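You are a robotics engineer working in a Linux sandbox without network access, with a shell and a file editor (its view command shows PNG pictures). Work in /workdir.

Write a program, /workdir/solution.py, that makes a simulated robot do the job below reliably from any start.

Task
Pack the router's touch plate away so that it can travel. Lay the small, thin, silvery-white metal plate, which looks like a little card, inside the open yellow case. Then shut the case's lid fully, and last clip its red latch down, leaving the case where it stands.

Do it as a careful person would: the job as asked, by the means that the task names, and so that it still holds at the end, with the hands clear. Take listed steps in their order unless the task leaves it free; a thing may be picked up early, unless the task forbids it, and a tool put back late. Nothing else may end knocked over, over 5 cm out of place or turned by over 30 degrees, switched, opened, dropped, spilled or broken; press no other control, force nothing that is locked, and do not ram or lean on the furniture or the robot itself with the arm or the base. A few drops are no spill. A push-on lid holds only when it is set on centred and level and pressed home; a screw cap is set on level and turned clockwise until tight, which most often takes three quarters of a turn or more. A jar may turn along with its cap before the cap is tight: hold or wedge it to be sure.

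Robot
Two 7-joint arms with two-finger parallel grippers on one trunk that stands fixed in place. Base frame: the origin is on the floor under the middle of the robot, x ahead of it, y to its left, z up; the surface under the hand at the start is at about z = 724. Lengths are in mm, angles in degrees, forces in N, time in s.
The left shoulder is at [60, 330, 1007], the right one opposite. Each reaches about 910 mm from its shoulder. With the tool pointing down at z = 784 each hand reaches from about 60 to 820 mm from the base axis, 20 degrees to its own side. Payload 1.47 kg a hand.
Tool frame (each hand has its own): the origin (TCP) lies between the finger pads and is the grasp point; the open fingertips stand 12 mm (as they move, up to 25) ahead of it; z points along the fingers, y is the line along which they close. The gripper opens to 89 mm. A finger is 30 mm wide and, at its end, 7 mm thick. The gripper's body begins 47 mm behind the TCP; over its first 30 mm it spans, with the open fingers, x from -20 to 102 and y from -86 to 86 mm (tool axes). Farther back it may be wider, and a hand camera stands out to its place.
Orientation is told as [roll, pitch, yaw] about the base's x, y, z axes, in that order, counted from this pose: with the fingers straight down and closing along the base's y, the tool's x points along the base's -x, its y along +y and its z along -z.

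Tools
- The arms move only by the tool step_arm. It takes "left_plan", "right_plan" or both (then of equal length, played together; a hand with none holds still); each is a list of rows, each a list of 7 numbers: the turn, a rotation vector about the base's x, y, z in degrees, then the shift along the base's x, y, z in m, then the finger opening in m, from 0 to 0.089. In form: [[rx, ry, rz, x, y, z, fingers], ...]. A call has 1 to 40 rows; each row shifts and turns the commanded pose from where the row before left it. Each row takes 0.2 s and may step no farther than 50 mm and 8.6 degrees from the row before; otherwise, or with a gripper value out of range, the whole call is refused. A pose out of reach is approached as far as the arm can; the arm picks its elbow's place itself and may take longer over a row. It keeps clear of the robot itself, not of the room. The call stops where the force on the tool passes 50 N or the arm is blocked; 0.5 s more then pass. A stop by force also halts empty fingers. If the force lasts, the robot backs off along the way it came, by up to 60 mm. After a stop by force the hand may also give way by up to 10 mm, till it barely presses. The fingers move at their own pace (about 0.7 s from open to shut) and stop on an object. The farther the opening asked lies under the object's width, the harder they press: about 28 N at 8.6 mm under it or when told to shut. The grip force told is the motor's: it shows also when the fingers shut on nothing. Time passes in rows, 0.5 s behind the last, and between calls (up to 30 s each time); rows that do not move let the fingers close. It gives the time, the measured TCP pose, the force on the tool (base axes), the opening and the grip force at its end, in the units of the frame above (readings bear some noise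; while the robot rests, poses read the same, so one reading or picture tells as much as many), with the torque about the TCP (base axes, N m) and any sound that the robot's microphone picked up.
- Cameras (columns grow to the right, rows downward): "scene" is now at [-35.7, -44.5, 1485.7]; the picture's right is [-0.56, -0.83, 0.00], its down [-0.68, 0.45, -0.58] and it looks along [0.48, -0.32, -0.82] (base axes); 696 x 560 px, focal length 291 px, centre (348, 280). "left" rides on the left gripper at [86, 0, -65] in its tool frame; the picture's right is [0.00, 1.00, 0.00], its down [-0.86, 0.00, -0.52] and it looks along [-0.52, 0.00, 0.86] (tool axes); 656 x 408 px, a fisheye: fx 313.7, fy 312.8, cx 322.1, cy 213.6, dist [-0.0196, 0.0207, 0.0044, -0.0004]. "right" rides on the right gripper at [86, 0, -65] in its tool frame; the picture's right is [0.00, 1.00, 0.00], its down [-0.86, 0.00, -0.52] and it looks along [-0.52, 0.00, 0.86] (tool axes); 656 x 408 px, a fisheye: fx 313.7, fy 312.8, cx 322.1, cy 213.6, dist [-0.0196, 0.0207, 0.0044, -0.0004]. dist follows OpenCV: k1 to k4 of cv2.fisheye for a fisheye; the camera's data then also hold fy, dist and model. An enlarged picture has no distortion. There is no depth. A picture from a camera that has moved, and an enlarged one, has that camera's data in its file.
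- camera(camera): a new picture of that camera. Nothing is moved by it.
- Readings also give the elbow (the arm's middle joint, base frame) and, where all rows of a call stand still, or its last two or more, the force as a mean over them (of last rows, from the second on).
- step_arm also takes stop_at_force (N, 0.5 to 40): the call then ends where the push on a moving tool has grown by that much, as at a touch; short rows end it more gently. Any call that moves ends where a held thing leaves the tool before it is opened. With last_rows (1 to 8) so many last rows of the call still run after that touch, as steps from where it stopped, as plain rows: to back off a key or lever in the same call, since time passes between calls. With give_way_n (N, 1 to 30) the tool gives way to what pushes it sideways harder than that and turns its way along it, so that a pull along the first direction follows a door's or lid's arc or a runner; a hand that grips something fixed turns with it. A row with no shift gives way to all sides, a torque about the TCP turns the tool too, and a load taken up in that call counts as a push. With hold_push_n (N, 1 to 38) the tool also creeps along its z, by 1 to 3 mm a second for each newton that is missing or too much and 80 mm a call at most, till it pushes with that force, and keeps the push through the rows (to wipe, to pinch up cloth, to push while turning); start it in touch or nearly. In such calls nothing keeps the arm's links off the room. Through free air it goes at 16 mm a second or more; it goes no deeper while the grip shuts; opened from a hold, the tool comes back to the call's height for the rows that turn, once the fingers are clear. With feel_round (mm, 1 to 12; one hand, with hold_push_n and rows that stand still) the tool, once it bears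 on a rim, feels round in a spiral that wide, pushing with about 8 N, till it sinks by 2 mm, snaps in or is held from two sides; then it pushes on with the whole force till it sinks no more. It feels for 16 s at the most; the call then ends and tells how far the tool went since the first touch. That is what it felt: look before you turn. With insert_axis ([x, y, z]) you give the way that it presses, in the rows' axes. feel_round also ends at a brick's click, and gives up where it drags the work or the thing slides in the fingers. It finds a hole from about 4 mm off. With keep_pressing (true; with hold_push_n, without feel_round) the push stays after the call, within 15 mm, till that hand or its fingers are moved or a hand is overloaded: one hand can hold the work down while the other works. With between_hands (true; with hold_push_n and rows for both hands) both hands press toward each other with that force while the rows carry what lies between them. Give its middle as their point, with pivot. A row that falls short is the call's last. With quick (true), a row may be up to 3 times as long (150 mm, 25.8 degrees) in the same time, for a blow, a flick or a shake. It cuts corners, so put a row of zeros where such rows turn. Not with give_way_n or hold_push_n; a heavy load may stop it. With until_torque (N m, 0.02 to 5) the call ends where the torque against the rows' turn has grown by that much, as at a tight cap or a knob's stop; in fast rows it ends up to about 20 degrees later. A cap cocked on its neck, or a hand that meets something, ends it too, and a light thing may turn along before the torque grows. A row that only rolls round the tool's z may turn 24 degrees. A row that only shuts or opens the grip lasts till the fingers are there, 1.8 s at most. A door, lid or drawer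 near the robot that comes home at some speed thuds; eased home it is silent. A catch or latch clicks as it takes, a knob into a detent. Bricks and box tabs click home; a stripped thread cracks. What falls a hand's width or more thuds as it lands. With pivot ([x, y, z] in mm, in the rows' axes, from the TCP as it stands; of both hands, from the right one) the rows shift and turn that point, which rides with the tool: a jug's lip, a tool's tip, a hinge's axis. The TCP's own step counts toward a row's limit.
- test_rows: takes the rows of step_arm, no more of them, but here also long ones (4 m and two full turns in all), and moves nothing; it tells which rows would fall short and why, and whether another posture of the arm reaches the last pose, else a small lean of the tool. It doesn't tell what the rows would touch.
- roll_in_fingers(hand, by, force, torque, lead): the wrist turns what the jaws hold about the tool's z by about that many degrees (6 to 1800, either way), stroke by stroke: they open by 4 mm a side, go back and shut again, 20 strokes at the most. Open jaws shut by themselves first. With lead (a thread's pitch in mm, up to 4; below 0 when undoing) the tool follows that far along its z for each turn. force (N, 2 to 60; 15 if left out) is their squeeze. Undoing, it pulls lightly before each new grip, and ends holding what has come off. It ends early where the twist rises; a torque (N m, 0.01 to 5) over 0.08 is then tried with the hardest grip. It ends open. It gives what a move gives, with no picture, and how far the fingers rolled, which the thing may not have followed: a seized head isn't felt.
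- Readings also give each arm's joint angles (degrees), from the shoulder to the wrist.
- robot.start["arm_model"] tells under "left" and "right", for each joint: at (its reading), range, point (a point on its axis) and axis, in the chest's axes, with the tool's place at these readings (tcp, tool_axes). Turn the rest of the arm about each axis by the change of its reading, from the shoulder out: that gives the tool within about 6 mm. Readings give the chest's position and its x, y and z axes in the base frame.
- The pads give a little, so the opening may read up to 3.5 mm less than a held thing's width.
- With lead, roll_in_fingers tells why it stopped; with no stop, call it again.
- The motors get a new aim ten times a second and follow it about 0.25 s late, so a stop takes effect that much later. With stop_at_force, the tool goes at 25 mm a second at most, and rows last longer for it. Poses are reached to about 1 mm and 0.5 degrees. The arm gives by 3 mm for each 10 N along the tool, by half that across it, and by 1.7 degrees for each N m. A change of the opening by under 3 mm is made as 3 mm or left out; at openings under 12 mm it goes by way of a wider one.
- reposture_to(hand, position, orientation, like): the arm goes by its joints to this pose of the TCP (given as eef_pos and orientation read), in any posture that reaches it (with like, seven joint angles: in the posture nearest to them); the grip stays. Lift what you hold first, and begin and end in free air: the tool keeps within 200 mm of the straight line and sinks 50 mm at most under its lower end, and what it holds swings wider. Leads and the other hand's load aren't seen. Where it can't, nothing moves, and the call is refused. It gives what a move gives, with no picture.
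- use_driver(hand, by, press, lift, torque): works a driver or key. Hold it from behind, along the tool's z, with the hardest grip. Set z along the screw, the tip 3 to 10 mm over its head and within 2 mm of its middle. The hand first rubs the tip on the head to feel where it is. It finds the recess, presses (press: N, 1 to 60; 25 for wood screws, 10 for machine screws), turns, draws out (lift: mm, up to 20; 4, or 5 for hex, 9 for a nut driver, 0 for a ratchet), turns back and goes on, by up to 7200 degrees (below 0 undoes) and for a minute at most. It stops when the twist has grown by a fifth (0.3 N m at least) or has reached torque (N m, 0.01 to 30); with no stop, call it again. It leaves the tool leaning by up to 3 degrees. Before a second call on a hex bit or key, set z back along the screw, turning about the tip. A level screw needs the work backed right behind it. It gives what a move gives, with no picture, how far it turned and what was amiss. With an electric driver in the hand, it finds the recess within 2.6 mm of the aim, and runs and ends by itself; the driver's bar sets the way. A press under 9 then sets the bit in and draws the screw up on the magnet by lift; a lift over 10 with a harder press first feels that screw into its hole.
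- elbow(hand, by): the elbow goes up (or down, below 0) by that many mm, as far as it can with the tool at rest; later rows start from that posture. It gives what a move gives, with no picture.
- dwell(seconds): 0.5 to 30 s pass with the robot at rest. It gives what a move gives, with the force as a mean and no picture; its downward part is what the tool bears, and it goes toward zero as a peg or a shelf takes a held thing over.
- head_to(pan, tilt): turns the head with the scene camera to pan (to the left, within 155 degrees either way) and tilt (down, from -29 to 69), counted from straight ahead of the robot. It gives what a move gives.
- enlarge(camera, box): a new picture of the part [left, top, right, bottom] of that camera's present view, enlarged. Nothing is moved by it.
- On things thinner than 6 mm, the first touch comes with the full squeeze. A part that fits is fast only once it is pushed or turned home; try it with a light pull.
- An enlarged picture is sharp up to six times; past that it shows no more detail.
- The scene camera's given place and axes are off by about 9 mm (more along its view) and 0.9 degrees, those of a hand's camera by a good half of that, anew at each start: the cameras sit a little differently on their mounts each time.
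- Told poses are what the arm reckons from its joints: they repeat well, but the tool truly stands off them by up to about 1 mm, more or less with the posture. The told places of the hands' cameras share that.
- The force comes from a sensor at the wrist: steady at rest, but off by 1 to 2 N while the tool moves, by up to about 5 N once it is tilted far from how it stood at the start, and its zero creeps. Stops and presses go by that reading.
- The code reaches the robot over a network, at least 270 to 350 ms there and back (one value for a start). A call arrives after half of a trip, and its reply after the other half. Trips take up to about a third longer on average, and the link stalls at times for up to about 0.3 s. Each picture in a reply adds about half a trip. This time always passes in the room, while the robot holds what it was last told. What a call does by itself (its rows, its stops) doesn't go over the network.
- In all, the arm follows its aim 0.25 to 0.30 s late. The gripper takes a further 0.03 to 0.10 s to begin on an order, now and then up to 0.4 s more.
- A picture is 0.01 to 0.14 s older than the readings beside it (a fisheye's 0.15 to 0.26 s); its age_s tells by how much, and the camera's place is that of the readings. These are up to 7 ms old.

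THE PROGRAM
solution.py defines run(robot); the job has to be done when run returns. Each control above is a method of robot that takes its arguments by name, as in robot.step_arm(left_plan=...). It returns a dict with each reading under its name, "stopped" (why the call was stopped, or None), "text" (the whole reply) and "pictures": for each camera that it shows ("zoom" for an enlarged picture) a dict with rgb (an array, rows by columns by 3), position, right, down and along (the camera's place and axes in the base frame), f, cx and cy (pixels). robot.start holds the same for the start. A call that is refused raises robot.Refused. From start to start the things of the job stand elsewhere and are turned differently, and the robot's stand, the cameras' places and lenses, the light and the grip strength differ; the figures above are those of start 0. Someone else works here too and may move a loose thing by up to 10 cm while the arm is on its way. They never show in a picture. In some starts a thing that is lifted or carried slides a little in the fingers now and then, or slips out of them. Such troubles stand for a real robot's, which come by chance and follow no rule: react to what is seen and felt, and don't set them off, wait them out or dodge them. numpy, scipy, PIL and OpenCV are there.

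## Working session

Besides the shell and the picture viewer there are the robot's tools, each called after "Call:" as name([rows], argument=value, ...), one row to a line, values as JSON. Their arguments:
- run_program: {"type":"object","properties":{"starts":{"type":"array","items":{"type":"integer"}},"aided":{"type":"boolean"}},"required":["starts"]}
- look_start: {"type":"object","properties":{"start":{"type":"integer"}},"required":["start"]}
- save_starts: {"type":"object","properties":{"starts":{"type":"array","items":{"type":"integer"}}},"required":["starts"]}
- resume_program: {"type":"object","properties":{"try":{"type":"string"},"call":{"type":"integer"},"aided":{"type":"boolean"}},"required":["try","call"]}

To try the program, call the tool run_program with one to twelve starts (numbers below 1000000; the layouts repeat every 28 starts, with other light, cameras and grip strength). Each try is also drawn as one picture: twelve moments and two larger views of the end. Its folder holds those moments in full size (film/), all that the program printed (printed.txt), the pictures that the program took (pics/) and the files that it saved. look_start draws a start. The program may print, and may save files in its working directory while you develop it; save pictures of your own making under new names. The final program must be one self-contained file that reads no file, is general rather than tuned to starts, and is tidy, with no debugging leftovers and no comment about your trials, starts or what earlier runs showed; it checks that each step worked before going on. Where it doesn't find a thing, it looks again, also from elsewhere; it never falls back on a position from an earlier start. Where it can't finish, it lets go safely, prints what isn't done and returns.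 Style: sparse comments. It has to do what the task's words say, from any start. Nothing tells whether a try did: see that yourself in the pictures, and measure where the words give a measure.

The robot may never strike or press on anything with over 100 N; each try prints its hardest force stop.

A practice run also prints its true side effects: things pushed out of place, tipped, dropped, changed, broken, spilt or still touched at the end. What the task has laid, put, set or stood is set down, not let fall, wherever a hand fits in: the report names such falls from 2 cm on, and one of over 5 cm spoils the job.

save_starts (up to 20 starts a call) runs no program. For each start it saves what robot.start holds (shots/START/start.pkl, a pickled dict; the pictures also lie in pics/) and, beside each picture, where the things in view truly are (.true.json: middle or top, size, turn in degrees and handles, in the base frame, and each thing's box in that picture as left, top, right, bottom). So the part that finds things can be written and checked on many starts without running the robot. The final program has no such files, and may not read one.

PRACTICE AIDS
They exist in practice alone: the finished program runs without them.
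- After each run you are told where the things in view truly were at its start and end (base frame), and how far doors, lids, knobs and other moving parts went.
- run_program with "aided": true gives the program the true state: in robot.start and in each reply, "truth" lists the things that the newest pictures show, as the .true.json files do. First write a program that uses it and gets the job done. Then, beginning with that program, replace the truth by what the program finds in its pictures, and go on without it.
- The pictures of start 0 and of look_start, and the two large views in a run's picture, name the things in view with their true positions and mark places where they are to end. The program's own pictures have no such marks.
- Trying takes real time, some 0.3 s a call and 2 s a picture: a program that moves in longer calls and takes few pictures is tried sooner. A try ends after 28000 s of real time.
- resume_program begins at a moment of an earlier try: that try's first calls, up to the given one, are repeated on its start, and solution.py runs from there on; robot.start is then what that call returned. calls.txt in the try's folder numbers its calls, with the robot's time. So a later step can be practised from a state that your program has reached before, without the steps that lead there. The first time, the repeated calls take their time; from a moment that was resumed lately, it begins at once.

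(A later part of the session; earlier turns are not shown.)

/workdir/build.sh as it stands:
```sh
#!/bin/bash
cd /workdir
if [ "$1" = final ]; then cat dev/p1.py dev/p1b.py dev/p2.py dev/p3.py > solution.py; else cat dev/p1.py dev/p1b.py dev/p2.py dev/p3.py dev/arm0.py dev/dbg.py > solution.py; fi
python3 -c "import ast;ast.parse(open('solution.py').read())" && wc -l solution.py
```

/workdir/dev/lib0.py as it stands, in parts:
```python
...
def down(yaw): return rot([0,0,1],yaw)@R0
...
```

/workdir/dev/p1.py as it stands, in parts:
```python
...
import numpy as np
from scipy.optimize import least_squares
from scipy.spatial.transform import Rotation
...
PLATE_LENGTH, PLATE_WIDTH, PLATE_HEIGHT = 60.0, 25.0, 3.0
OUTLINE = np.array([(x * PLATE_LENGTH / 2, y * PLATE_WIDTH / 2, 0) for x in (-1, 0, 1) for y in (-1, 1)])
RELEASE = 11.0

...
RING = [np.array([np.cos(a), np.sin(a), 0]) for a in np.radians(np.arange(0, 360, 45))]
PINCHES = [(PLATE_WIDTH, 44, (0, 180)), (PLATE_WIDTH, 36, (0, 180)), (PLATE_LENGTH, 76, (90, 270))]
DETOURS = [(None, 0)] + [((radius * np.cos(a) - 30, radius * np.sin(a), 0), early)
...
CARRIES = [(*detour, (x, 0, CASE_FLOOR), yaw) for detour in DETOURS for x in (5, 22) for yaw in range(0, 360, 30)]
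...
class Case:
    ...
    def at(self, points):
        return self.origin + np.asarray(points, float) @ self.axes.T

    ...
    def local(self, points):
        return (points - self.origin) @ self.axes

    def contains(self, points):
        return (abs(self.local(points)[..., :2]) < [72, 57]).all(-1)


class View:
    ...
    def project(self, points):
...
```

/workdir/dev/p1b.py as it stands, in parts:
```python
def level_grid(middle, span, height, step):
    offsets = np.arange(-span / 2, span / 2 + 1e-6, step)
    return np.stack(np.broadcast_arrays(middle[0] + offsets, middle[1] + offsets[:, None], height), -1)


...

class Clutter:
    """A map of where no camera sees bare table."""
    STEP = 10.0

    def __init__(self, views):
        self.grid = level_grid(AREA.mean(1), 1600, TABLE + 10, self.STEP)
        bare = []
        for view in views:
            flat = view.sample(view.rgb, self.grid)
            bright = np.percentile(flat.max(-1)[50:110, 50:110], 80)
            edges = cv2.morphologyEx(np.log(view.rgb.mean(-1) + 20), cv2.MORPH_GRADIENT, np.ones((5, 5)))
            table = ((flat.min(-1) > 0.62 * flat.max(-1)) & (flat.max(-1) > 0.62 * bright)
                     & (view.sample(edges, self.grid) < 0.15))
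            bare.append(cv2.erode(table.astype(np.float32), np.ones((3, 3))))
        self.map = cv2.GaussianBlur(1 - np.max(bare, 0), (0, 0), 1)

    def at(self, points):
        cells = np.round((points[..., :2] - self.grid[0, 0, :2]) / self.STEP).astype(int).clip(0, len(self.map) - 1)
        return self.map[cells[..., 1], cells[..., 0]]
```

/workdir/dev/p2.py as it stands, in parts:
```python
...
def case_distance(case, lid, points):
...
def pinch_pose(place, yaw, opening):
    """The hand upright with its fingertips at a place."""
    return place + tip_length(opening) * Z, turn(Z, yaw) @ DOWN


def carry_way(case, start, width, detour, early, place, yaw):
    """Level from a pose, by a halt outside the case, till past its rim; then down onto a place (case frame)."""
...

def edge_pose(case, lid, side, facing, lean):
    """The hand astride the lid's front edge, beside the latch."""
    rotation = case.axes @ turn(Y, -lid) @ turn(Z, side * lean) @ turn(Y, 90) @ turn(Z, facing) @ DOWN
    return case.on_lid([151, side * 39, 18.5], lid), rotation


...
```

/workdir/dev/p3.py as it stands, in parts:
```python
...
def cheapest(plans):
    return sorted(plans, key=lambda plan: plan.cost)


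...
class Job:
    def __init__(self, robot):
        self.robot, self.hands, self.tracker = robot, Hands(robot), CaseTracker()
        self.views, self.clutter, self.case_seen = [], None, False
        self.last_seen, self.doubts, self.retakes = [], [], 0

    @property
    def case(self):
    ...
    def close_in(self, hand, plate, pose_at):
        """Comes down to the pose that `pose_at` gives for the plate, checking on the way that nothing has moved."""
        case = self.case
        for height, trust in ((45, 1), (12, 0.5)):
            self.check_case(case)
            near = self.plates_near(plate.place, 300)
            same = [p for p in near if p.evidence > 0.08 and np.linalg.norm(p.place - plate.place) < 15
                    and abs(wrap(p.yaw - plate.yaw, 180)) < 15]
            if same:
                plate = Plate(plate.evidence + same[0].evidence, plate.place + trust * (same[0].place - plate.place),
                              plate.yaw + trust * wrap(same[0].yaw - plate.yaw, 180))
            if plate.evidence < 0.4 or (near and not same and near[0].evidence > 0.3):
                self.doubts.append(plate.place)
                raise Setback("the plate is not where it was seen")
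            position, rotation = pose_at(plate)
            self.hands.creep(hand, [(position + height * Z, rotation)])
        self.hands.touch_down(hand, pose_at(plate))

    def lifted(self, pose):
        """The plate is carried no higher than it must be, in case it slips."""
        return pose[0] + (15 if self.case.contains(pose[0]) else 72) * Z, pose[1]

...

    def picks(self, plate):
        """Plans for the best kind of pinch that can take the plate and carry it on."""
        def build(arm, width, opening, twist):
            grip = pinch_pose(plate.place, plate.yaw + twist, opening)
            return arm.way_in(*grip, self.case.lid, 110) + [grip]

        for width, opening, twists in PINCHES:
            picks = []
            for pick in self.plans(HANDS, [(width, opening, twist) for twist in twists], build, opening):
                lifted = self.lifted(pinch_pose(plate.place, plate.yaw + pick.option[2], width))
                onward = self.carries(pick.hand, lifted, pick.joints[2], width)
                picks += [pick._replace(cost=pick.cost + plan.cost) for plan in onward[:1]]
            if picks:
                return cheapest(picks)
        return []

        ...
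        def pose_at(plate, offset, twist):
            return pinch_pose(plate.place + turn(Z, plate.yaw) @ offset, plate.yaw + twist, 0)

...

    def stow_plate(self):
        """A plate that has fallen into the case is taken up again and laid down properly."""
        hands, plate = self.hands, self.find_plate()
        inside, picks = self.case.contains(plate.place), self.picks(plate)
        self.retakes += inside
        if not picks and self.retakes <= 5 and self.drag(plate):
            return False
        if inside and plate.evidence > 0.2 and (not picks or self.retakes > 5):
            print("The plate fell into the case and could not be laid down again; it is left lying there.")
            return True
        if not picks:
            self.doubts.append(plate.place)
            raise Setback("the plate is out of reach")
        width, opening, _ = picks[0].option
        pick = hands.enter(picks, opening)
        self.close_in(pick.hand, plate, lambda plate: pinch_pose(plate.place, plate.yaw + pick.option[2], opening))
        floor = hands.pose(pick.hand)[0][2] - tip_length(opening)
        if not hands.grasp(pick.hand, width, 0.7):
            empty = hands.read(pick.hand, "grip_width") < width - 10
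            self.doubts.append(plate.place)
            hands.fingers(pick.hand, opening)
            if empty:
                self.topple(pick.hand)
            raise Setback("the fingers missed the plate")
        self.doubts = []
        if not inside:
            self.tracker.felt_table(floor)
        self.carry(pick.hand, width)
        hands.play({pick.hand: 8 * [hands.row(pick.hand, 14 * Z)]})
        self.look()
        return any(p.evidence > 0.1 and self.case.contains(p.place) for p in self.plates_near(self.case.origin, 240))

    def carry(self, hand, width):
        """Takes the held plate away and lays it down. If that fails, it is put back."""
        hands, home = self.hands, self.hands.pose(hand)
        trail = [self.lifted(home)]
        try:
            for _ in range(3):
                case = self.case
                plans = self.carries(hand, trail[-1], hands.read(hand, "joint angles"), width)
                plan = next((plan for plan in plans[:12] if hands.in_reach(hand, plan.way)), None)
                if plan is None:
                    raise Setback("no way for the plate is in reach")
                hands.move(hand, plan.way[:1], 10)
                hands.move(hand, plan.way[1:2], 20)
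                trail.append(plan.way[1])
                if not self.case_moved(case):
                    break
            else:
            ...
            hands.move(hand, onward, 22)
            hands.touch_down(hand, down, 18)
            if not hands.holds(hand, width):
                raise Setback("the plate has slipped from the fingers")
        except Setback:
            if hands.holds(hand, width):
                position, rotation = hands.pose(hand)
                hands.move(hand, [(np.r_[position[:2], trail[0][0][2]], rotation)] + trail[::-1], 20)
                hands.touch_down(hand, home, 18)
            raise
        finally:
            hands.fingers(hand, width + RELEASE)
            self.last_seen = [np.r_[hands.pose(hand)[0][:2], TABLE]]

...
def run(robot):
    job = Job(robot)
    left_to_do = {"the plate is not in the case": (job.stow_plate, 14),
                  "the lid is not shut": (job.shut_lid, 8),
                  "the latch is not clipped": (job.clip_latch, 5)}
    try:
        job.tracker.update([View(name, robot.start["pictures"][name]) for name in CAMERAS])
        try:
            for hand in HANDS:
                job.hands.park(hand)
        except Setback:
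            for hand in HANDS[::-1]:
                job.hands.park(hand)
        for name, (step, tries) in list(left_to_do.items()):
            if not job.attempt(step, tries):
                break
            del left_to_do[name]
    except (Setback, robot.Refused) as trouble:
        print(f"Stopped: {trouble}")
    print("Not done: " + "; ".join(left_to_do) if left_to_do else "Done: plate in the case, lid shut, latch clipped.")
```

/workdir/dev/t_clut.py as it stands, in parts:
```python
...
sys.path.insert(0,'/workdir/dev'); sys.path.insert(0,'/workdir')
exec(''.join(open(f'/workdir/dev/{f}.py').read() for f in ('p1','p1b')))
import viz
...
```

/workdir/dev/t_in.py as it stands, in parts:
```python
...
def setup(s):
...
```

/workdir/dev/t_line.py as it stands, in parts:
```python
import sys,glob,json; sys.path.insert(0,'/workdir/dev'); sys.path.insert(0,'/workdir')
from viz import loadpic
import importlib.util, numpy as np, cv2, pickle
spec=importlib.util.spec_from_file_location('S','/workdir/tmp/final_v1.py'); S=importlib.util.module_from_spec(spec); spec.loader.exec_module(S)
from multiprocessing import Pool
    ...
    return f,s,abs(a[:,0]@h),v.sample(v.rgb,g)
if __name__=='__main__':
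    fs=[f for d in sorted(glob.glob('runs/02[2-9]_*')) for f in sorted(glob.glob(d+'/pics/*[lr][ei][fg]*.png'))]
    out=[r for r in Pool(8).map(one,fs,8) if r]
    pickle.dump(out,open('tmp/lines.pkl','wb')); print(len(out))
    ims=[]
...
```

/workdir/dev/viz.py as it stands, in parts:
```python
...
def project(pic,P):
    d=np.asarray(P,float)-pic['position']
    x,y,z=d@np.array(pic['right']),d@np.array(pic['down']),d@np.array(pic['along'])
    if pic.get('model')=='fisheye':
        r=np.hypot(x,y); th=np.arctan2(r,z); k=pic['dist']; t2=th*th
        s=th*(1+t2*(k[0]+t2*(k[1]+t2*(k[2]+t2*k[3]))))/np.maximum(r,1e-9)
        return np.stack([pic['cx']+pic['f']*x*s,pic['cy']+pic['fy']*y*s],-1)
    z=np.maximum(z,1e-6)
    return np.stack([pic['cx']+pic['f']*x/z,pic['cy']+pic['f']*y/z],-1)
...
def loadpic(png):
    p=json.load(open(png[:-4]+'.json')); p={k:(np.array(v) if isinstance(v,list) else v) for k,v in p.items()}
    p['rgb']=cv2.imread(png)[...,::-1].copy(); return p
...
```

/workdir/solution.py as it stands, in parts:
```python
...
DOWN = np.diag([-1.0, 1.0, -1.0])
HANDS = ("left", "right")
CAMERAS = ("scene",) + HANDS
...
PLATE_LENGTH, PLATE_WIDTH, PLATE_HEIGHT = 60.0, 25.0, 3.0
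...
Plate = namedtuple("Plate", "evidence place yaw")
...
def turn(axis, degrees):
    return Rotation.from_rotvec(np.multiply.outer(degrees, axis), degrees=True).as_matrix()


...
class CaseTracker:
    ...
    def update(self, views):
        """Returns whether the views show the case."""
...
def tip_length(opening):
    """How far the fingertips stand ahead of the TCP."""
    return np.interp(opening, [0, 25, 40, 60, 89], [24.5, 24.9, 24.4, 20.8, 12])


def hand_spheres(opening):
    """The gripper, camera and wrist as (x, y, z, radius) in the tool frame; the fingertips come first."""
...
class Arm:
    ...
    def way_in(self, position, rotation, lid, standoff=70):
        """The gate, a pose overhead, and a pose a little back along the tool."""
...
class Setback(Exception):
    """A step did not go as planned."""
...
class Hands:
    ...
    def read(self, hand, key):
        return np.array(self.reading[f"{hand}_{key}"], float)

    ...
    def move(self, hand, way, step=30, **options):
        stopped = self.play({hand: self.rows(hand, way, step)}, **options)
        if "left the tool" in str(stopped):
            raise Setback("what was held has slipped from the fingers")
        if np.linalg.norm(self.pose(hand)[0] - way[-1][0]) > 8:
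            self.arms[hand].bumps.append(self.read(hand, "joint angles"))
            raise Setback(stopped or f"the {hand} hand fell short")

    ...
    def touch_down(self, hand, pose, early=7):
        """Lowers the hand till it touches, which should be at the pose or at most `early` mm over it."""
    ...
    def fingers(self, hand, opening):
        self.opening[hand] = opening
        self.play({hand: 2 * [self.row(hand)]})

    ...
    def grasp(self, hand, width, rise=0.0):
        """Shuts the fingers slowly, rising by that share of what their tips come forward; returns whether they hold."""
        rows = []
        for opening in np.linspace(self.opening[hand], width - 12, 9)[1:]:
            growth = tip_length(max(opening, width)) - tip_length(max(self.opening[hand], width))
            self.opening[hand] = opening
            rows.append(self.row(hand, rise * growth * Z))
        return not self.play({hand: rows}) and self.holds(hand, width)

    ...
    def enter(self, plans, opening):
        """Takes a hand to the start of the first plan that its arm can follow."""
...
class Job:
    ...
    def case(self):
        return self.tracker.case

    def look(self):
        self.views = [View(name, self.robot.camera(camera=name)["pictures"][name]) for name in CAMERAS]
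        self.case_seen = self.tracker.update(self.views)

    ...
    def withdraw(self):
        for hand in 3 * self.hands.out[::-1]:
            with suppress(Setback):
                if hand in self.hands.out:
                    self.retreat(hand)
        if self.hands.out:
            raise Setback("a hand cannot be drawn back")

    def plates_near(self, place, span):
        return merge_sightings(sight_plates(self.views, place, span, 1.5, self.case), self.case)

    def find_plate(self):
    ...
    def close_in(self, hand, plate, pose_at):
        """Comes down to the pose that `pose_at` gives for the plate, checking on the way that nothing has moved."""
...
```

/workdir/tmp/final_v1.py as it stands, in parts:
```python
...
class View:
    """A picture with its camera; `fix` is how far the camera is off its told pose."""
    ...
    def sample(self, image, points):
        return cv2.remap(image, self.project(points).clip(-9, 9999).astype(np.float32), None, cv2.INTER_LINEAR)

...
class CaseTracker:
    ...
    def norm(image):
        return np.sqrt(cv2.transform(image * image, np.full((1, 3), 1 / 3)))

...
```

View /workdir/tmp/a.png

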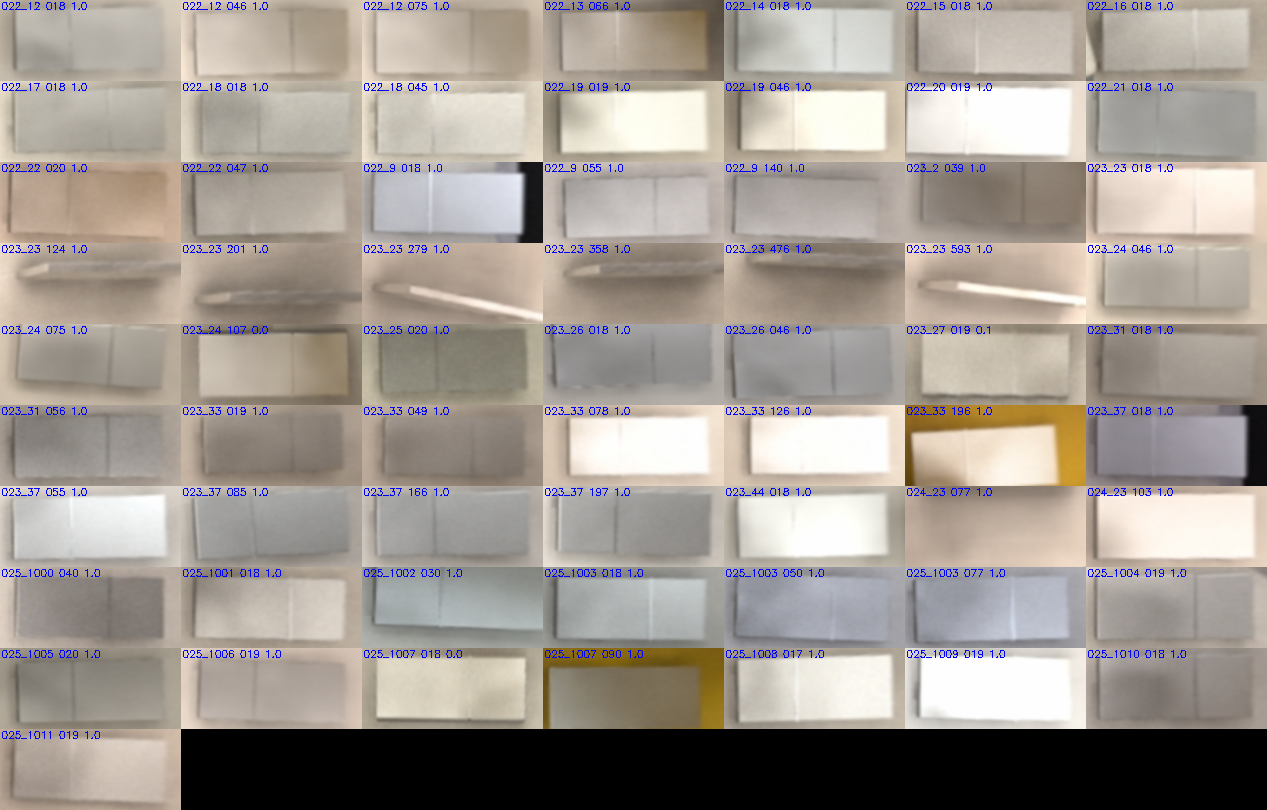

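```bash
cd /workdir; cat > dev/t_line2.py <<'E'
import sys,glob,json; sys.path.insert(0,'/workdir/dev'); sys.path.insert(0,'/workdir')
from viz import loadpic
import importlib.util, numpy as np, cv2, pickle
spec=importlib.util.spec_from_file_location('S','/workdir/tmp/final_v1.py'); S=importlib.util.module_from_spec(spec); spec.loader.exec_module(S)
from scipy.ndimage import gaussian_filter1d as G
def strength(im):
    u=np.arange(-36,36.01,0.4)
    band=im[20:61]
    prof=band.mean((0,2))
    r=G(prof,1.0)-G(prof,4.0)
    zone=abs(u)<16
    k=np.argmax(abs(r)*zone)
    rest=(abs(u)<20)&(abs(u-u[k])>4)
    return abs(r[k]),u[k],r[rest].std(),prof[zone].mean(),(band[:,zone].min(-1)>250).mean()
if __name__=='__main__':
    out=pickle.load(open('tmp/lines.pkl','rb'))
    rows=sorted((strength(im),f) for f,s,c,im in out if '023_start23' not in f)
    for s,f in rows[:22]: print(f[5:],np.round(s,2))
    ims=[]
    for d in sorted(glob.glob('runs/02[2-9]_*')):
        for f in sorted(glob.glob(d+'/pics/*[lr][ei][fg]*.json')):
            if 'true' in f: continue
            j=json.load(open(f)); pos=np.array(j['position']); al=np.array(j['along'])
            if 880<pos[2]<893 and abs(al[2]+0.86)<0.02:
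                p=loadpic(f[:-5]+'.png'); v=S.View('left',p); h=al*[1,1,0]; h/=np.linalg.norm(h); mid=pos+86*h-(65+23)*S.Z
                u,w=np.meshgrid(np.arange(-36,36.01,0.4),np.arange(-16,16.01,0.4))
                im=v.sample(v.rgb,mid+u[...,None]*h+w[...,None]*np.cross(S.Z,h)); s=strength(im)
                im=im.clip(0,255).astype(np.uint8)[...,::-1].copy(); cv2.putText(im,f.split('/')[1].replace('start','')+' '+f.split('/')[-1][:3]+f' {s[0]:.2f} {s[2]:.2f}',(1,9),0,0.33,(255,0,0),1); ims.append(im)
    while len(ims)%7: ims.append(0*ims[0])
    cv2.imwrite('tmp/a.png',np.vstack([np.hstack(ims[i:i+7]) for i in range(0,len(ims),7)]))
E
python3 dev/t_line2.py
```

```text
025_start1009/pics/019_right.png [ 9.0000e-02 -1.1600e+01  3.0000e-02  2.5476e+02  1.0000e+00]
024_start23/pics/077_left.png [  0.3   -9.2    0.19 174.9    0.  ]
024_start23/pics/103_left.png [ 3.3000e-01 -1.5600e+01  1.0000e-01  2.4592e+02  0.0000e+00]
022_start9/pics/140_right.png [4.5000e-01 3.6000e+00 1.3000e-01 1.7049e+02 0.0000e+00]
025_start1007/pics/090_right.png [  0.48  11.6    0.14 108.57   0.  ]
023_start33/pics/126_right.png [ 6.0000e-01 -5.2000e+00  1.1000e-01  2.5305e+02  7.5000e-01]
022_start22/pics/047_left.png [ 7.7000e-01 -6.8000e+00  1.6000e-01  1.6629e+02  0.0000e+00]
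025_start1007/pics/018_left.png [  0.96   4.     0.35 201.29   0.  ]
022_start17/pics/018_left.png [  1.02   6.8    0.21 172.68   0.  ]
023_start27/pics/019_right.png [  1.65   7.6    0.29 189.64   0.  ]
022_start19/pics/019_right.png [ 1.8800e+00 -6.8000e+00  1.3000e-01  2.4418e+02  0.0000e+00]
022_start18/pics/045_left.png [  1.9   -8.     0.3  209.88   0.  ]
023_start33/pics/196_right.png [  2.16 -11.2    0.25 218.3    0.  ]
023_start37/pics/085_right.png [ 2.2500e+00 -6.8000e+00  1.4000e-01  1.5196e+02  0.0000e+00]
022_start21/pics/018_left.png [  2.4   -7.6    0.17 158.81   0.  ]
022_start20/pics/019_left.png [ 2.4000e+00 -1.1600e+01  1.1000e-01  2.5318e+02  7.4000e-01]
025_start1003/pics/050_right.png [  2.5    8.     0.23 171.1    0.  ]
023_start33/pics/049_right.png [  2.58   8.     0.23 131.24   0.  ]
023_start33/pics/078_right.png [ 2.5900e+00 -5.2000e+00  1.2000e-01  2.5252e+02  6.5000e-01]
025_start1011/pics/019_right.png [  2.59  -7.6    0.28 182.81   0.  ]
023_start31/pics/018_left.png [  2.69  -6.     0.21 151.09   0.  ]
023_start33/pics/019_right.png [  2.8    8.4    0.16 127.78   0.  ]
```

View /workdir/tmp/a.png

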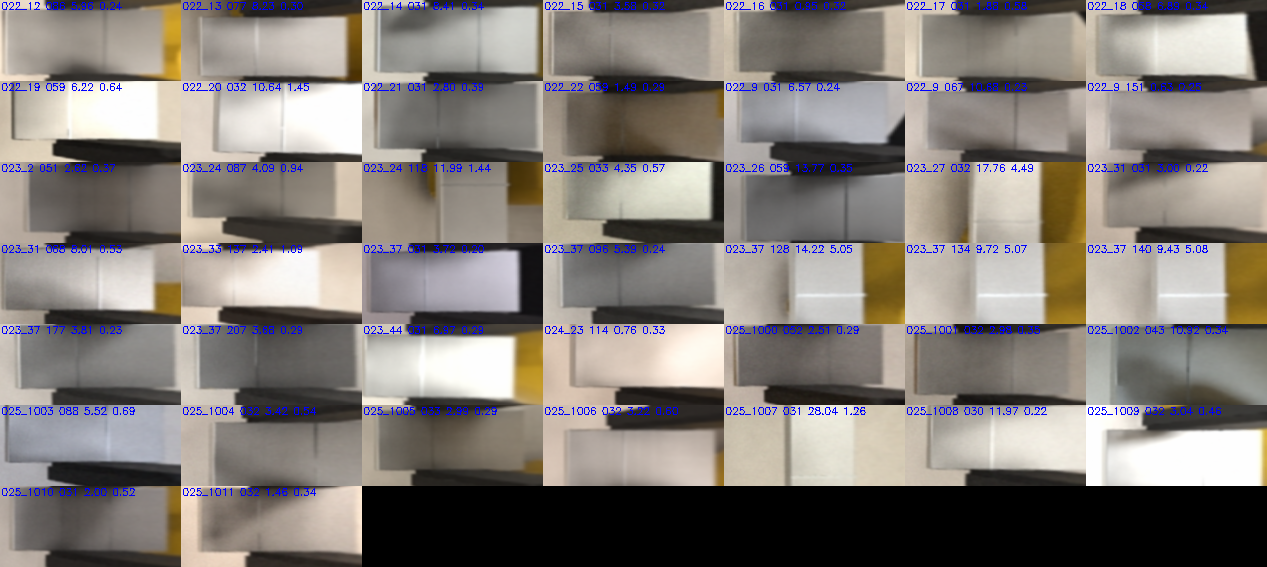

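```bash
cd /workdir; grep -n "" runs/024_start23/calls.txt | sed -n '54,68p' | tr '\n' ';'; python3 - <<'E'
def sub(f, pairs):
    p=f'dev/{f}.py'; s=open(p).read()
    for a,b in pairs:
        assert s.count(a)==1,(f,a,s.count(a)); s=s.replace(a,b)
    open(p,'w').write(s)
sub('p3',[('''        rows = []
        for opening in np.linspace''','''        rows, back = [], -self.pose(hand)[1][:, 2]
        for opening in np.linspace'''),('rise * growth * Z))','rise * growth * back))')])
E
cat > dev/x_flip.py <<'E'

def flip_way(plate, twist, first, last, off):
    facing = turn(Z, plate.yaw + twist)
    spot = plate.place + facing @ DOWN @ (off * X) * np.sign(first)
    def pose(lean, height, opening=PLATE_LENGTH):
        rotation = facing @ DOWN @ turn(Y, -lean)
        return spot + height * Z - rotation @ [15 * np.sign(first), 0, tip_length(opening)], rotation
    rest = 30 * abs(np.sin(np.radians(last)))
    return [pose(first, 0, 76), pose(first, 10), pose(0, 25), pose(last / 2, rest + 8), pose(last, rest + 10), pose(last, rest)]

def _run(robot):
    job = Job(robot); hands = job.hands
    job.tracker.update([View(name, robot.start["pictures"][name]) for name in CAMERAS])
    for first, last, off in EXP:
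        print('EXP', first, last, off)
        try:
            plate = job.find_plate()
            def build(arm, twist):
                poses = flip_way(plate, twist, first, last, off)
                return arm.way_in(*poses[0], job.case.lid, 110) + poses
            plans = job.plans(HANDS, [(90,), (270,)], build, 76)
            plan = hands.enter(plans, 76); hand = plan.hand
            job.close_in(hand, plate, lambda plate: flip_way(plate, *plan.option, first, last, off)[0])
            try:
                if not hands.grasp(hand, 60, 0.9): raise Setback('missed')
                hands.move(hand, plan.way[4:5], 10); robot.camera(camera='scene')
                hands.move(hand, plan.way[5:-1], 25); robot.camera(camera='scene')
                hands.touch_down(hand, plan.way[-1], 18); robot.camera(camera=hand); robot.camera(camera='scene')
            finally:
                hands.fingers(hand, 76)
            robot.camera(camera=hand)
            p, r = hands.pose(hand)
            hands.move(hand, [(p + 50 * Z, r)])
        except Setback as e: print('SETBACK', e)
        job.withdraw()
    job.look(); job.plates_near(plate.place, 200)
EXP = [(30, -65, 5), (33, -68, 7)]
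E
./build.sh; cat dev/x_flip.py >> solution.py; python3 - <<'E'
import sys; sys.path.insert(0,'/workdir')
from solution import *
pl=Plate(1,np.array([0,0,0.]),0)
for p,r in flip_way(pl,90,30,-65,5):
    h=hand_spheres(60); c=p+h[:,:3]@r.T; print(p.round(1), (c[:,2]-h[:,3]).round(0)[::2])
E
```

```text
54:54 167.3 s step_arm;55:55 167.6 s camera;56:56 168.1 s camera;57:57 168.6 s camera;58:58 175.2 s step_arm;59:59 175.5 s camera;60:60 176.0 s camera;61:61 176.5 s camera;62:62 181.9 s step_arm;63:63 183.2 s step_arm;64:64 186.3 s step_arm;65:65 189.4 s step_arm;66:66 191.1 s step_arm;67:67 194.4 s step_arm;68:68 196.4 s step_arm;1120 solution.py
[ 0.   0.  21.3] [ -2.   6.   9.  16.  26.  44.  58.  56.  75.  99.  15.  56. 147.]
[-0.  -2.4 35.5] [ 13.  21.  23.  30.  41.  58.  72.  70.  90. 113.  29.  71. 161.]
[ 0.  10.  45.8] [ 25.  25.  37.  37.  54.  74.  90.  91. 115. 121.  92. 122. 199.]
[ 0.  18.8 44.7] [ 30.  22.  39.  32.  49.  66.  80.  77.  96.  85. 125. 135. 166.]
[ 0.  20.2 32.4] [ 27.  12.  29.  17.  27.  36.  42.  32.  37.  16. 114. 100.  67.]
[ 0.  20.2 22.4] [ 17.   2.  19.   7.  17.  26.  32.  22.  27.   6. 104.  90.  57.]
```

```bash
cd /workdir; sed -n '68,73p' runs/024_start23/calls.txt | tr '\n' ';'; python3 - <<'E'
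import sys; sys.path.insert(0,'/workdir'); sys.path.insert(0,'/workdir/dev')
E
cat dev/t_in.py | head -30
```

```text
68 196.4 s step_arm;69 200.8 s step_arm;70 204.9 s reposture_to;71 206.6 s step_arm;72 207.0 s camera;73 207.5 s camera;import sys,os
sys.argv=sys.argv[:1]+sys.argv[1:]
exec(open('/workdir/dev/t_plan.py').read().split('def go(s)')[0])
def setup(s):
    st,th=viz.shot(s); T=th['yellow case']
    r=Rb(); r.start=dict(st); job=Job(r); H=job.hands
    job.clutter=Clutter([View(c,st['pictures'][c]) for c in CAMERAS])
    for h,arm in H.arms.items():
        place = arm.shoulder * [1, 1, 0] + turn(Z, 45 * arm.side) @ [GATE_RADIUS, 0, TRAVEL_HEIGHT]
        H.reading[h+'_joint angles']=arm.upright(place[None],(turn(Z, -60 * arm.side) @ DOWN)[None])[0]
    job.tracker.case=Case(*T['top'][:2],T['yaw'],105)
    return job
if __name__=='__main__':
    job=setup(9); case=job.case
    for loc in ((18,30),(12,0),(25,0),(0,0),(18,15)):
        pl=Plate(1,case.at([*loc,4]),90)
        for width,opening,turns in PINCHES:
            def build(arm, twist):
                grip = pinch_pose(pl.place, pl.yaw + twist, opening)
                return arm.way_in(*grip, case.lid, 110) + [grip]
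            print(loc,width,[(p.hand,p.option,round(p.cost)) for p in job.plans(HANDS,[(t,) for t in turns],build,opening)],len(job.picks(pl,width,opening,turns)))
    pl=Plate(1,case.at([18,30,4]),90)
    def pose_at(plate, offset, twist): return pinch_pose(plate.place + turn(Z, plate.yaw) @ offset, plate.yaw + twist, 0)
    for d in (12,25,0):
        shift=case.at([d,0,4])-pl.place
        def build(arm,*option):
            position, rotation = pose_at(pl, *option)
            return arm.way_in(position, rotation, case.lid, 110) + [(position, rotation), (position + shift, rotation)]
        print(d,[(p.hand,p.option,round(p.cost)) for p in job.plans(HANDS,DRAGS,build,0)][:5])
```

Call:
resume_program(try="runs/023_start23", call=2, aided=true)

```text
start 23: the program ran to its end; ended at 59 s after 12 calls; force stops 0; side effects: none; picture: runs/026_start23/film.png
truly, at the start (base frame, mm): aluminium touch plate middle [342.0, 47.0, 725.0], turned -88.0 degrees; yellow case top [592.0, -70.0, 728.0], turned -75.0 degrees; tool case lid middle [558.0, 54.0, 853.0], turned to 105.0 degrees (shut 0.0, open 105.0); red case latch middle [557.0, 60.0, 956.0], turned to 80.0 degrees (shut 0.0, open 80.0); blast gate middle [497.0, -460.0, 1152.0], slid to 0.0 (shut 0.0, open 68.0); control box plug middle [650.0, 300.0, 774.0], turned 180.0 degrees; orange-ringed surfacing router bit middle [545.0, 410.0, 755.0], turned 180.0 degrees
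truly, at the end (base frame, mm): aluminium touch plate middle [342.0, 47.0, 725.0], turned -88.0 degrees; yellow case top [592.0, -70.0, 728.0], turned -75.0 degrees; tool case lid middle [558.0, 54.0, 853.0], turned to 105.0 degrees (shut 0.0, open 105.0); red case latch middle [557.0, 60.0, 956.0], turned to 80.0 degrees (shut 0.0, open 80.0); blast gate middle [497.0, -460.0, 1152.0], slid to 0.0 (shut 0.0, open 68.0); yellow-ringed vee router bit middle [545.0, 500.0, 759.0], turned 180.0 degrees; extractor switch middle [338.0, -345.0, 665.0], slid to -0.0 (shut 0.0, open 30.0)
truly, parts that move: tool case lid turns from 0 (shut) to 105 (open) degrees: 105 at the start, 105 to 105 on the way, 105 at the end; red case latch turns from 0 (shut) to 80 (open) degrees: 80 at the start, 80 to 80 on the way, 80 at the end; blast gate slides from 0 (shut) to 68 (open) mm: 0 at the start, 0 to 0 on the way, 0 at the end; extractor switch slides from 0 (shut) to 30 (open) mm: -0 at the start, -0 to -0 on the way, -0 at the end
 LOOK True [593.  -67.2 286.  105.2 724.5] sd [3.6 3.9 0.8 1. ] err [1.  2.8 1.  0.2] 2.7s
EXP 30 -65 5
 LOOK True [593.5 -66.8 285.9 105.2 724.5] sd [3.4 3.7 0.6 0.8] err [1.5 3.2 0.9 0.2] 2.7s
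 PLATES [(0.98, [343.6, 48.8], 92), (0.06, [749.0, 114.0], 104), (0.05, [643.0, 106.0], 12)] ([342.0, 47.0, 725.0], -88.0, 0)
 PLANS 0 []
SETBACK no way there is in reach
EXP 33 -68 7
 LOOK True [593.8 -66.4 285.9 105.2 724.4] sd [3.3 3.6 0.6 0.7] err [1.8 3.6 0.9 0.2] 3.1s
 PLATES [(1.01, [343.6, 49.4], 92), (0.1, [295.0, -250.0], 72), (0.09, [749.0, 116.0], 100)] ([342.0, 47.0, 725.0], -88.0, 0)
 PLANS 0 []
SETBACK no way there is in reach
 LOOK True [594.  -66.2 285.9 105.2 724.4] sd [3.3 3.5 0.5 0.6] err [2.  3.8 0.9 0.2] 5.1s
 PLATES [(1.17, [344.1, 49.9], 94), (0.01, [270.6, 117.4], 88), (0.01, [275.1, -19.6], 97)] ([342.0, 47.0, 725.0], -88.0, 0)
real 110 cpu 46
```

```bash
cd /workdir; head -20 dev/t_plan.py | cut -c1-160; cat > dev/t_flip.py <<'E'
import sys
exec(open('/workdir/dev/t_in.py').read().split("if __name__")[0])
exec(open('/workdir/dev/x_flip.py').read().split("def _run")[0])
for s in map(int,sys.argv[1:]):
    job=setup(s); print('layout',s,job.case.origin,job.case.yaw)
    spots=[np.array([x,y,724.]) for x in (270,330,390,450) for y in range(-240,241,80)]
    opts=[(Plate(1,sp,0),yaw) for sp in spots for yaw in range(0,360,30)]
    def build(arm,plate,twist):
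        poses=flip_way(plate,twist,30,-65,5)
        return arm.way_in(*poses[0],105,110)+poses
    plans=job.plans(HANDS,opts,build,76)
    print(len(plans),'of',2*len(opts))
    for x in (450,390,330,270):
        print(x,' | '.join(next((f'{p.hand[0]}{p.option[1]:3d} {p.cost:3.0f} n{sum(tuple(q.option[0].place[:2])==(x,y) for q in plans):2d}' for p in plans if tuple(p.option[0].place[:2])==(x,y)),' '*12) for y in range(240,-241,-80)))
E
python3 dev/t_flip.py 23 27 9 0 22
```

```text
import sys,time,os
os.environ['OMP_NUM_THREADS']='1'; os.environ['OPENBLAS_NUM_THREADS']='1'
sys.path.insert(0,'/workdir/dev')
exec(''.join(open(f'/workdir/dev/{f}.py').read() for f in ('p1','p1b','p2','p3')))
import viz
from multiprocessing import Pool
np.set_printoptions(suppress=True,precision=0,linewidth=170)
OY=[110,210,160,210,160,160,160,210,210,110,160,210,110,110,160,110,110,210,210,160,210,210,160,410,160,160,210,160]
class Got(Exception): pass
class Rb:
    Refused=KeyError
def go(s):
    st,th=viz.shot(s); T=th['yellow case']; P=th['aluminium touch plate']
    pipe=np.array([570 if s%28 in(5,14,23) else 520,OY[s%28]-870])
    r=Rb(); r.start=dict(st); job=Job(r); H=job.hands
    job.clutter=Clutter([View(c,st['pictures'][c]) for c in CAMERAS])
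    def parkall():
        for h,arm in H.arms.items():
            place = arm.shoulder * [1, 1, 0] + turn(Z, 45 * arm.side) @ [GATE_RADIUS, 0, TRAVEL_HEIGHT]
            H.reading[h+'_joint angles']=arm.upright(place[None],(turn(Z, -60 * arm.side) @ DOWN)[None])[0]
layout 23 [592. -70. 724.] -75.0
137 of 672
450 l 90  60 n 5 | l210  40 n 5 |              |              |              | r120 143 n 4 | r120 240 n 6
390 l270  34 n 5 | l270  33 n 8 | l270  34 n 8 | r 90  34 n 7 | r120  51 n 6 | r 90 132 n 7 | r 60 210 n 6
330 l270  66 n 3 | l270  63 n 5 | l270  61 n 9 | r 90  62 n10 | r 90  96 n 9 | l 60 141 n 5 | r 90 194 n 3
270              | l 30 155 n 3 | l 30 155 n 7 | l330 152 n 5 | r  0 154 n 8 | r 90 279 n 3 |             
layout 27 [ 467. -118.  724.] 111.0
98 of 672
450 l240 155 n 8 | l210 135 n 9 | r150 120 n 6 |              |              |              |             
390 l 90  47 n 7 | l 90  55 n 8 | l240  86 n 7 |              |              |              |             
330 l 60  36 n 3 | l 60  35 n 6 | l 60  34 n 9 | r 90  36 n 8 |              | r120  53 n 1 | r 90  53 n 2
270              | l270  56 n 3 | l270  56 n 7 | r 90  55 n 7 | r 90  58 n 5 | r 90  61 n 2 |             
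layout 9 [ 593. -303.  724.] 90.0
227 of 672
450 l 90 112 n 8 | l 90  94 n10 | r150 110 n13 | r270  79 n12 | r150  54 n12 | l210  38 n 4 | r 90  41 n 1
390 l 90  37 n 7 | l 90  38 n11 | l 90  41 n15 | l270  38 n16 | r300  34 n15 | r120  33 n10 | r 90  34 n 5
330 l 60  36 n 3 | l 60  35 n 6 | l 60  34 n12 | r300  34 n16 | r300  34 n12 | r300  35 n 6 | r 90  38 n 3
270              | l270  81 n 3 | l270  78 n 8 | r 90  78 n 8 | r 90  78 n 8 | r 90  88 n 3 |             
layout 0 [ 394. -252.  724.] 157.0
155 of 672
450 l 90 117 n 8 | l 90 134 n10 | r150 116 n13 | r120  98 n 9 | r150  71 n 2 |              |             
390 l 90  38 n 7 | l 90  42 n11 | l240  59 n15 | r120  60 n14 | r150  59 n 5 |              |             
330 l 60  36 n 3 | l 60  35 n 6 | l 60  34 n12 | l 60  46 n13 | l 60  52 n 6 |              |             
270              | l270  71 n 3 | l270  68 n 8 | r 90  68 n 7 | r 90  66 n 3 |              |             
layout 22 [300. 128. 724.] 166.0
54 of 672
450              |              |              |              | r150  35 n 4 | r150  37 n 7 | r 30  56 n 8
390              |              |              |              | r330  33 n 5 | r150  41 n 7 | r 60  72 n 6
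330              |              |              |              | r330  34 n 4 | r330  62 n 3 | r 90  59 n 3
270              |              |              |              | r300  78 n 4 | r 90  67 n 3 |             
```

```bash
cd /workdir; mkdir -p dev/v1; cp dev/p1.py dev/p1b.py dev/p2.py dev/p3.py dev/v1/; python3 - <<'E'
def sub(f, pairs):
    p=f'dev/{f}.py'; s=open(p).read()
    for a,b in pairs:
        assert s.count(a)==1,(f,a,s.count(a)); s=s.replace(a,b)
    open(p,'w').write(s)
sub('p1b',[('''class Clutter:''','''def face_is_plain(view, plate):
    """Whether a close view shows for sure that the fine line across the plate's top is missing."""
    along, across = np.meshgrid(np.arange(-20, 20, 0.2), np.arange(-8, 8, 0.2))
    points = np.stack(np.broadcast_arrays(along, across, PLATE_HEIGHT), -1)
    face = view.sample(view.rgb, plate.place + points @ turn(Z, plate.yaw).T).mean(-1)
    strips = face.reshape(4, 20, -1).mean(1)
    ridge = abs(gaussian_filter1d(strips, 1.5) - gaussian_filter1d(strips, 5))[:, 20:-20]
    ridge = maximum_filter1d(ridge, 5).mean(0)
    print(' FACE', ridge.max().round(2), np.median(ridge).round(2), (ridge.max() / np.median(ridge)).round(2), ridge.argmax() / 5 - 16, face.mean().round(), (face > 250).mean().round(2))
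    return (face > 250).mean() < 0.3 and ridge.max() < 3 * np.median(ridge)


class Clutter:''')])
sub('p1',[('from scipy.optimize','from scipy.ndimage import gaussian_filter1d, maximum_filter1d\nfrom scipy.optimize')])
sub('p2',[('''def edge_pose(''','''def turning_way(plate, twist):
    """The plate is pinched by its ends at a corner of the fingertips, and swung about its long axis past upright."""
    upright = turn(Z, plate.yaw + twist) @ DOWN

    def pose(lean, height, opening=PLATE_LENGTH):
        rotation = upright @ turn(Y, lean)
        return plate.place + 5 * upright[:, 0] + height * Z - rotation @ [15, 0, tip_length(opening)], rotation

    return [pose(-32, 0, END_OPENING), pose(-32, 10), pose(0, 25), pose(35, 33), pose(68, 38), pose(68, 28)]


def edge_pose(''')])
sub('p1',[('RELEASE = 11.0','END_OPENING, RELEASE = 76.0, 11.0'),('(PLATE_LENGTH, 76, (90, 270))','(PLATE_LENGTH, END_OPENING, (90, 270))')])
s=open('dev/p3.py').read()
a=s.index('    def lifted(self'); b=s.index('    def picks(self')
s=s[:a]+'''        return plate

    def lifted(self, pose):
        """The plate is carried no higher than it must be, in case it slips."""
        return pose[0] + (15 if self.case.contains(pose[0]) and not self.face_down else 72) * Z, pose[1]

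    def clear_places(self):
        """Ways in which the plate could lie on bare table."""
        spots = [np.array([x, y, self.case.origin[2]]) for x in (330, 390, 450) for y in range(-180, 181, 60)]
        return [Plate(1, spot, yaw) for spot in spots for yaw in range(0, 180, 30)
                if self.clutter.at(level_grid(spot, 100, 0, 10)).max() < 0.2
                and case_distance(self.case, self.case.lid, spot + 100 * Z) > 100]

    def carries(self, hand, start, joints, width, places=()):
        """Ways to one of the places, else into the case, else to where the other hand can go on."""
        def ways(options):
            return self.plans([hand], options, lambda arm, *option: carry_way(self.case, start, width, *option),
                              width + RELEASE, joints=joints) if options else []

        def relays(places):
            twists = next(twists for across, _, twists in PINCHES if across == width)
            plans = ways([(None, 0, self.case.local(place), yaw + twist - self.case.yaw)
                          for _, place, yaw in places for twist in twists])
            return cheapest(p._replace(cost=100 + p.cost + np.linalg.norm(p.option[2]) / 30) for p in plans)

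        return (relays(places) or ways(CARRIES)
                or relays([p for p in self.clear_places() if np.linalg.norm((p.place - start[0])[:2]) > 80]))

'''+s[b:]
s=s.replace('''        self.hands.touch_down(hand, pose_at(plate))

        return plate''','''        self.hands.touch_down(hand, pose_at(plate))
        return plate''')
open('dev/p3.py','w').write(s)
sub('p3',[('''        self.last_seen, self.doubts, self.retakes = [], [], 0
''','''        self.last_seen, self.doubts, self.retakes = [], [], 0
        self.tumbled, self.face_down, self.turnings_left = False, False, 3
'''),
('''    def stow_plate(self):
        """A plate that has fallen into the case is taken up again and laid down properly."""
        hands, plate = self.hands, self.find_plate()
''','''    def check_face(self, hand, plate):
        """Looks closely at a plate that may have landed upside down."""
        view = View(hand, self.robot.camera(camera=hand)["pictures"][hand])
        corners = view.project(plate.place + OUTLINE @ turn(Z, plate.yaw).T)
        box = np.r_[corners.min(0), corners.max(0)].clip(0, np.tile(view.yellow.shape[::-1], 2))
        zoom = View(hand, self.robot.enlarge(camera=hand, box=box.astype(int).tolist())["pictures"]["zoom"])
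        self.face_down = all([face_is_plain(view, plate) for view in (self.views[CAMERAS.index(hand)], view, zoom)][2:])

    def turnings(self, plates):
        """Plans to turn the plate over, for those of its places that leave room for the hand to lean low."""
        def build(arm, plate, twist):
            poses = turning_way(plate, twist)
            return arm.way_in(*poses[0], self.case.lid, 110) + poses

        options = [(plate, twist) for plate in plates for twist in (90, 270)]
        return [plan for plan in self.plans(HANDS, options, build, END_OPENING) if plan.cost < 50] if options else []

    def turn_over(self, plate, plans):
        hands = self.hands
        self.face_down, self.turnings_left = False, self.turnings_left - 1
        plan = hands.enter(plans, END_OPENING)
        plate = self.close_in(plan.hand, plate, lambda plate: turning_way(plate, plan.option[1])[0])
        _, *swing, down = turning_way(plate, plan.option[1])
        try:
            if not hands.grasp(plan.hand, PLATE_LENGTH, 0.9):
                raise Setback("the fingers missed the plate")
            hands.move(plan.hand, swing, 20)
            hands.touch_down(plan.hand, down, 18)
        finally:
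            hands.fingers(plan.hand, END_OPENING)
            self.last_seen = [plate.place]
        position, rotation = hands.pose(plan.hand)
        hands.move(plan.hand, [(position + 40 * Z, rotation)], 15)

    def stow_plate(self):
        """A plate that has fallen is taken up again, turned right side up and laid down properly."""
        hands, plate = self.hands, self.find_plate()
        turnings = self.turnings([plate] if self.face_down else [])
        if turnings:
            self.turn_over(plate, turnings)
            return False
'''),
('''        self.close_in(pick.hand, plate, lambda plate: pinch_pose(plate.place, plate.yaw + pick.option[2], opening))
        floor = hands.pose(pick.hand)[0][2] - tip_length(opening)
''','''        plate = self.close_in(pick.hand, plate, lambda p: pinch_pose(p.place, p.yaw + pick.option[2], opening))
        floor = hands.pose(pick.hand)[0][2] - tip_length(opening)
        if self.tumbled and self.turnings_left:
            self.check_face(pick.hand, plate)
            if self.face_down and self.turnings([plate]):
                return False
'''),
('''        self.carry(pick.hand, width)
''','''        self.carry(pick.hand, width, [p.option[0] for p in self.turnings(self.clear_places() if self.face_down else [])])
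'''),
('    def carry(self, hand, width):','    def carry(self, hand, width, places):'),
('hands.read(hand, "joint angles"), width)\n','hands.read(hand, "joint angles"), width, places)\n'),
('''                hands.touch_down(hand, home, 18)
            raise
''','''                hands.touch_down(hand, home, 18)
            else:
                self.tumbled, self.face_down = True, False
            raise
'''),
('(job.stow_plate, 14)','(job.stow_plate, 20)')])
E
cat > dev/x_force.py <<'E'

_cf = Job.check_face; _ji = Job.__init__
def _init(s, r):
    _ji(s, r); s.tumbled = True; s.forced = False; s.turnings_left = 5
def _check(s, hand, plate):
    _cf(s, hand, plate); print('face_down', s.face_down)
    if not s.forced: s.forced = s.face_down = True
Job.__init__ = _init; Job.check_face = _check
Job.shut_lid = Job.clip_latch = lambda s: True
E
./build.sh; cat dev/x_force.py >> solution.py; python3 -c "import solution"
```

```text
1195 solution.py
```

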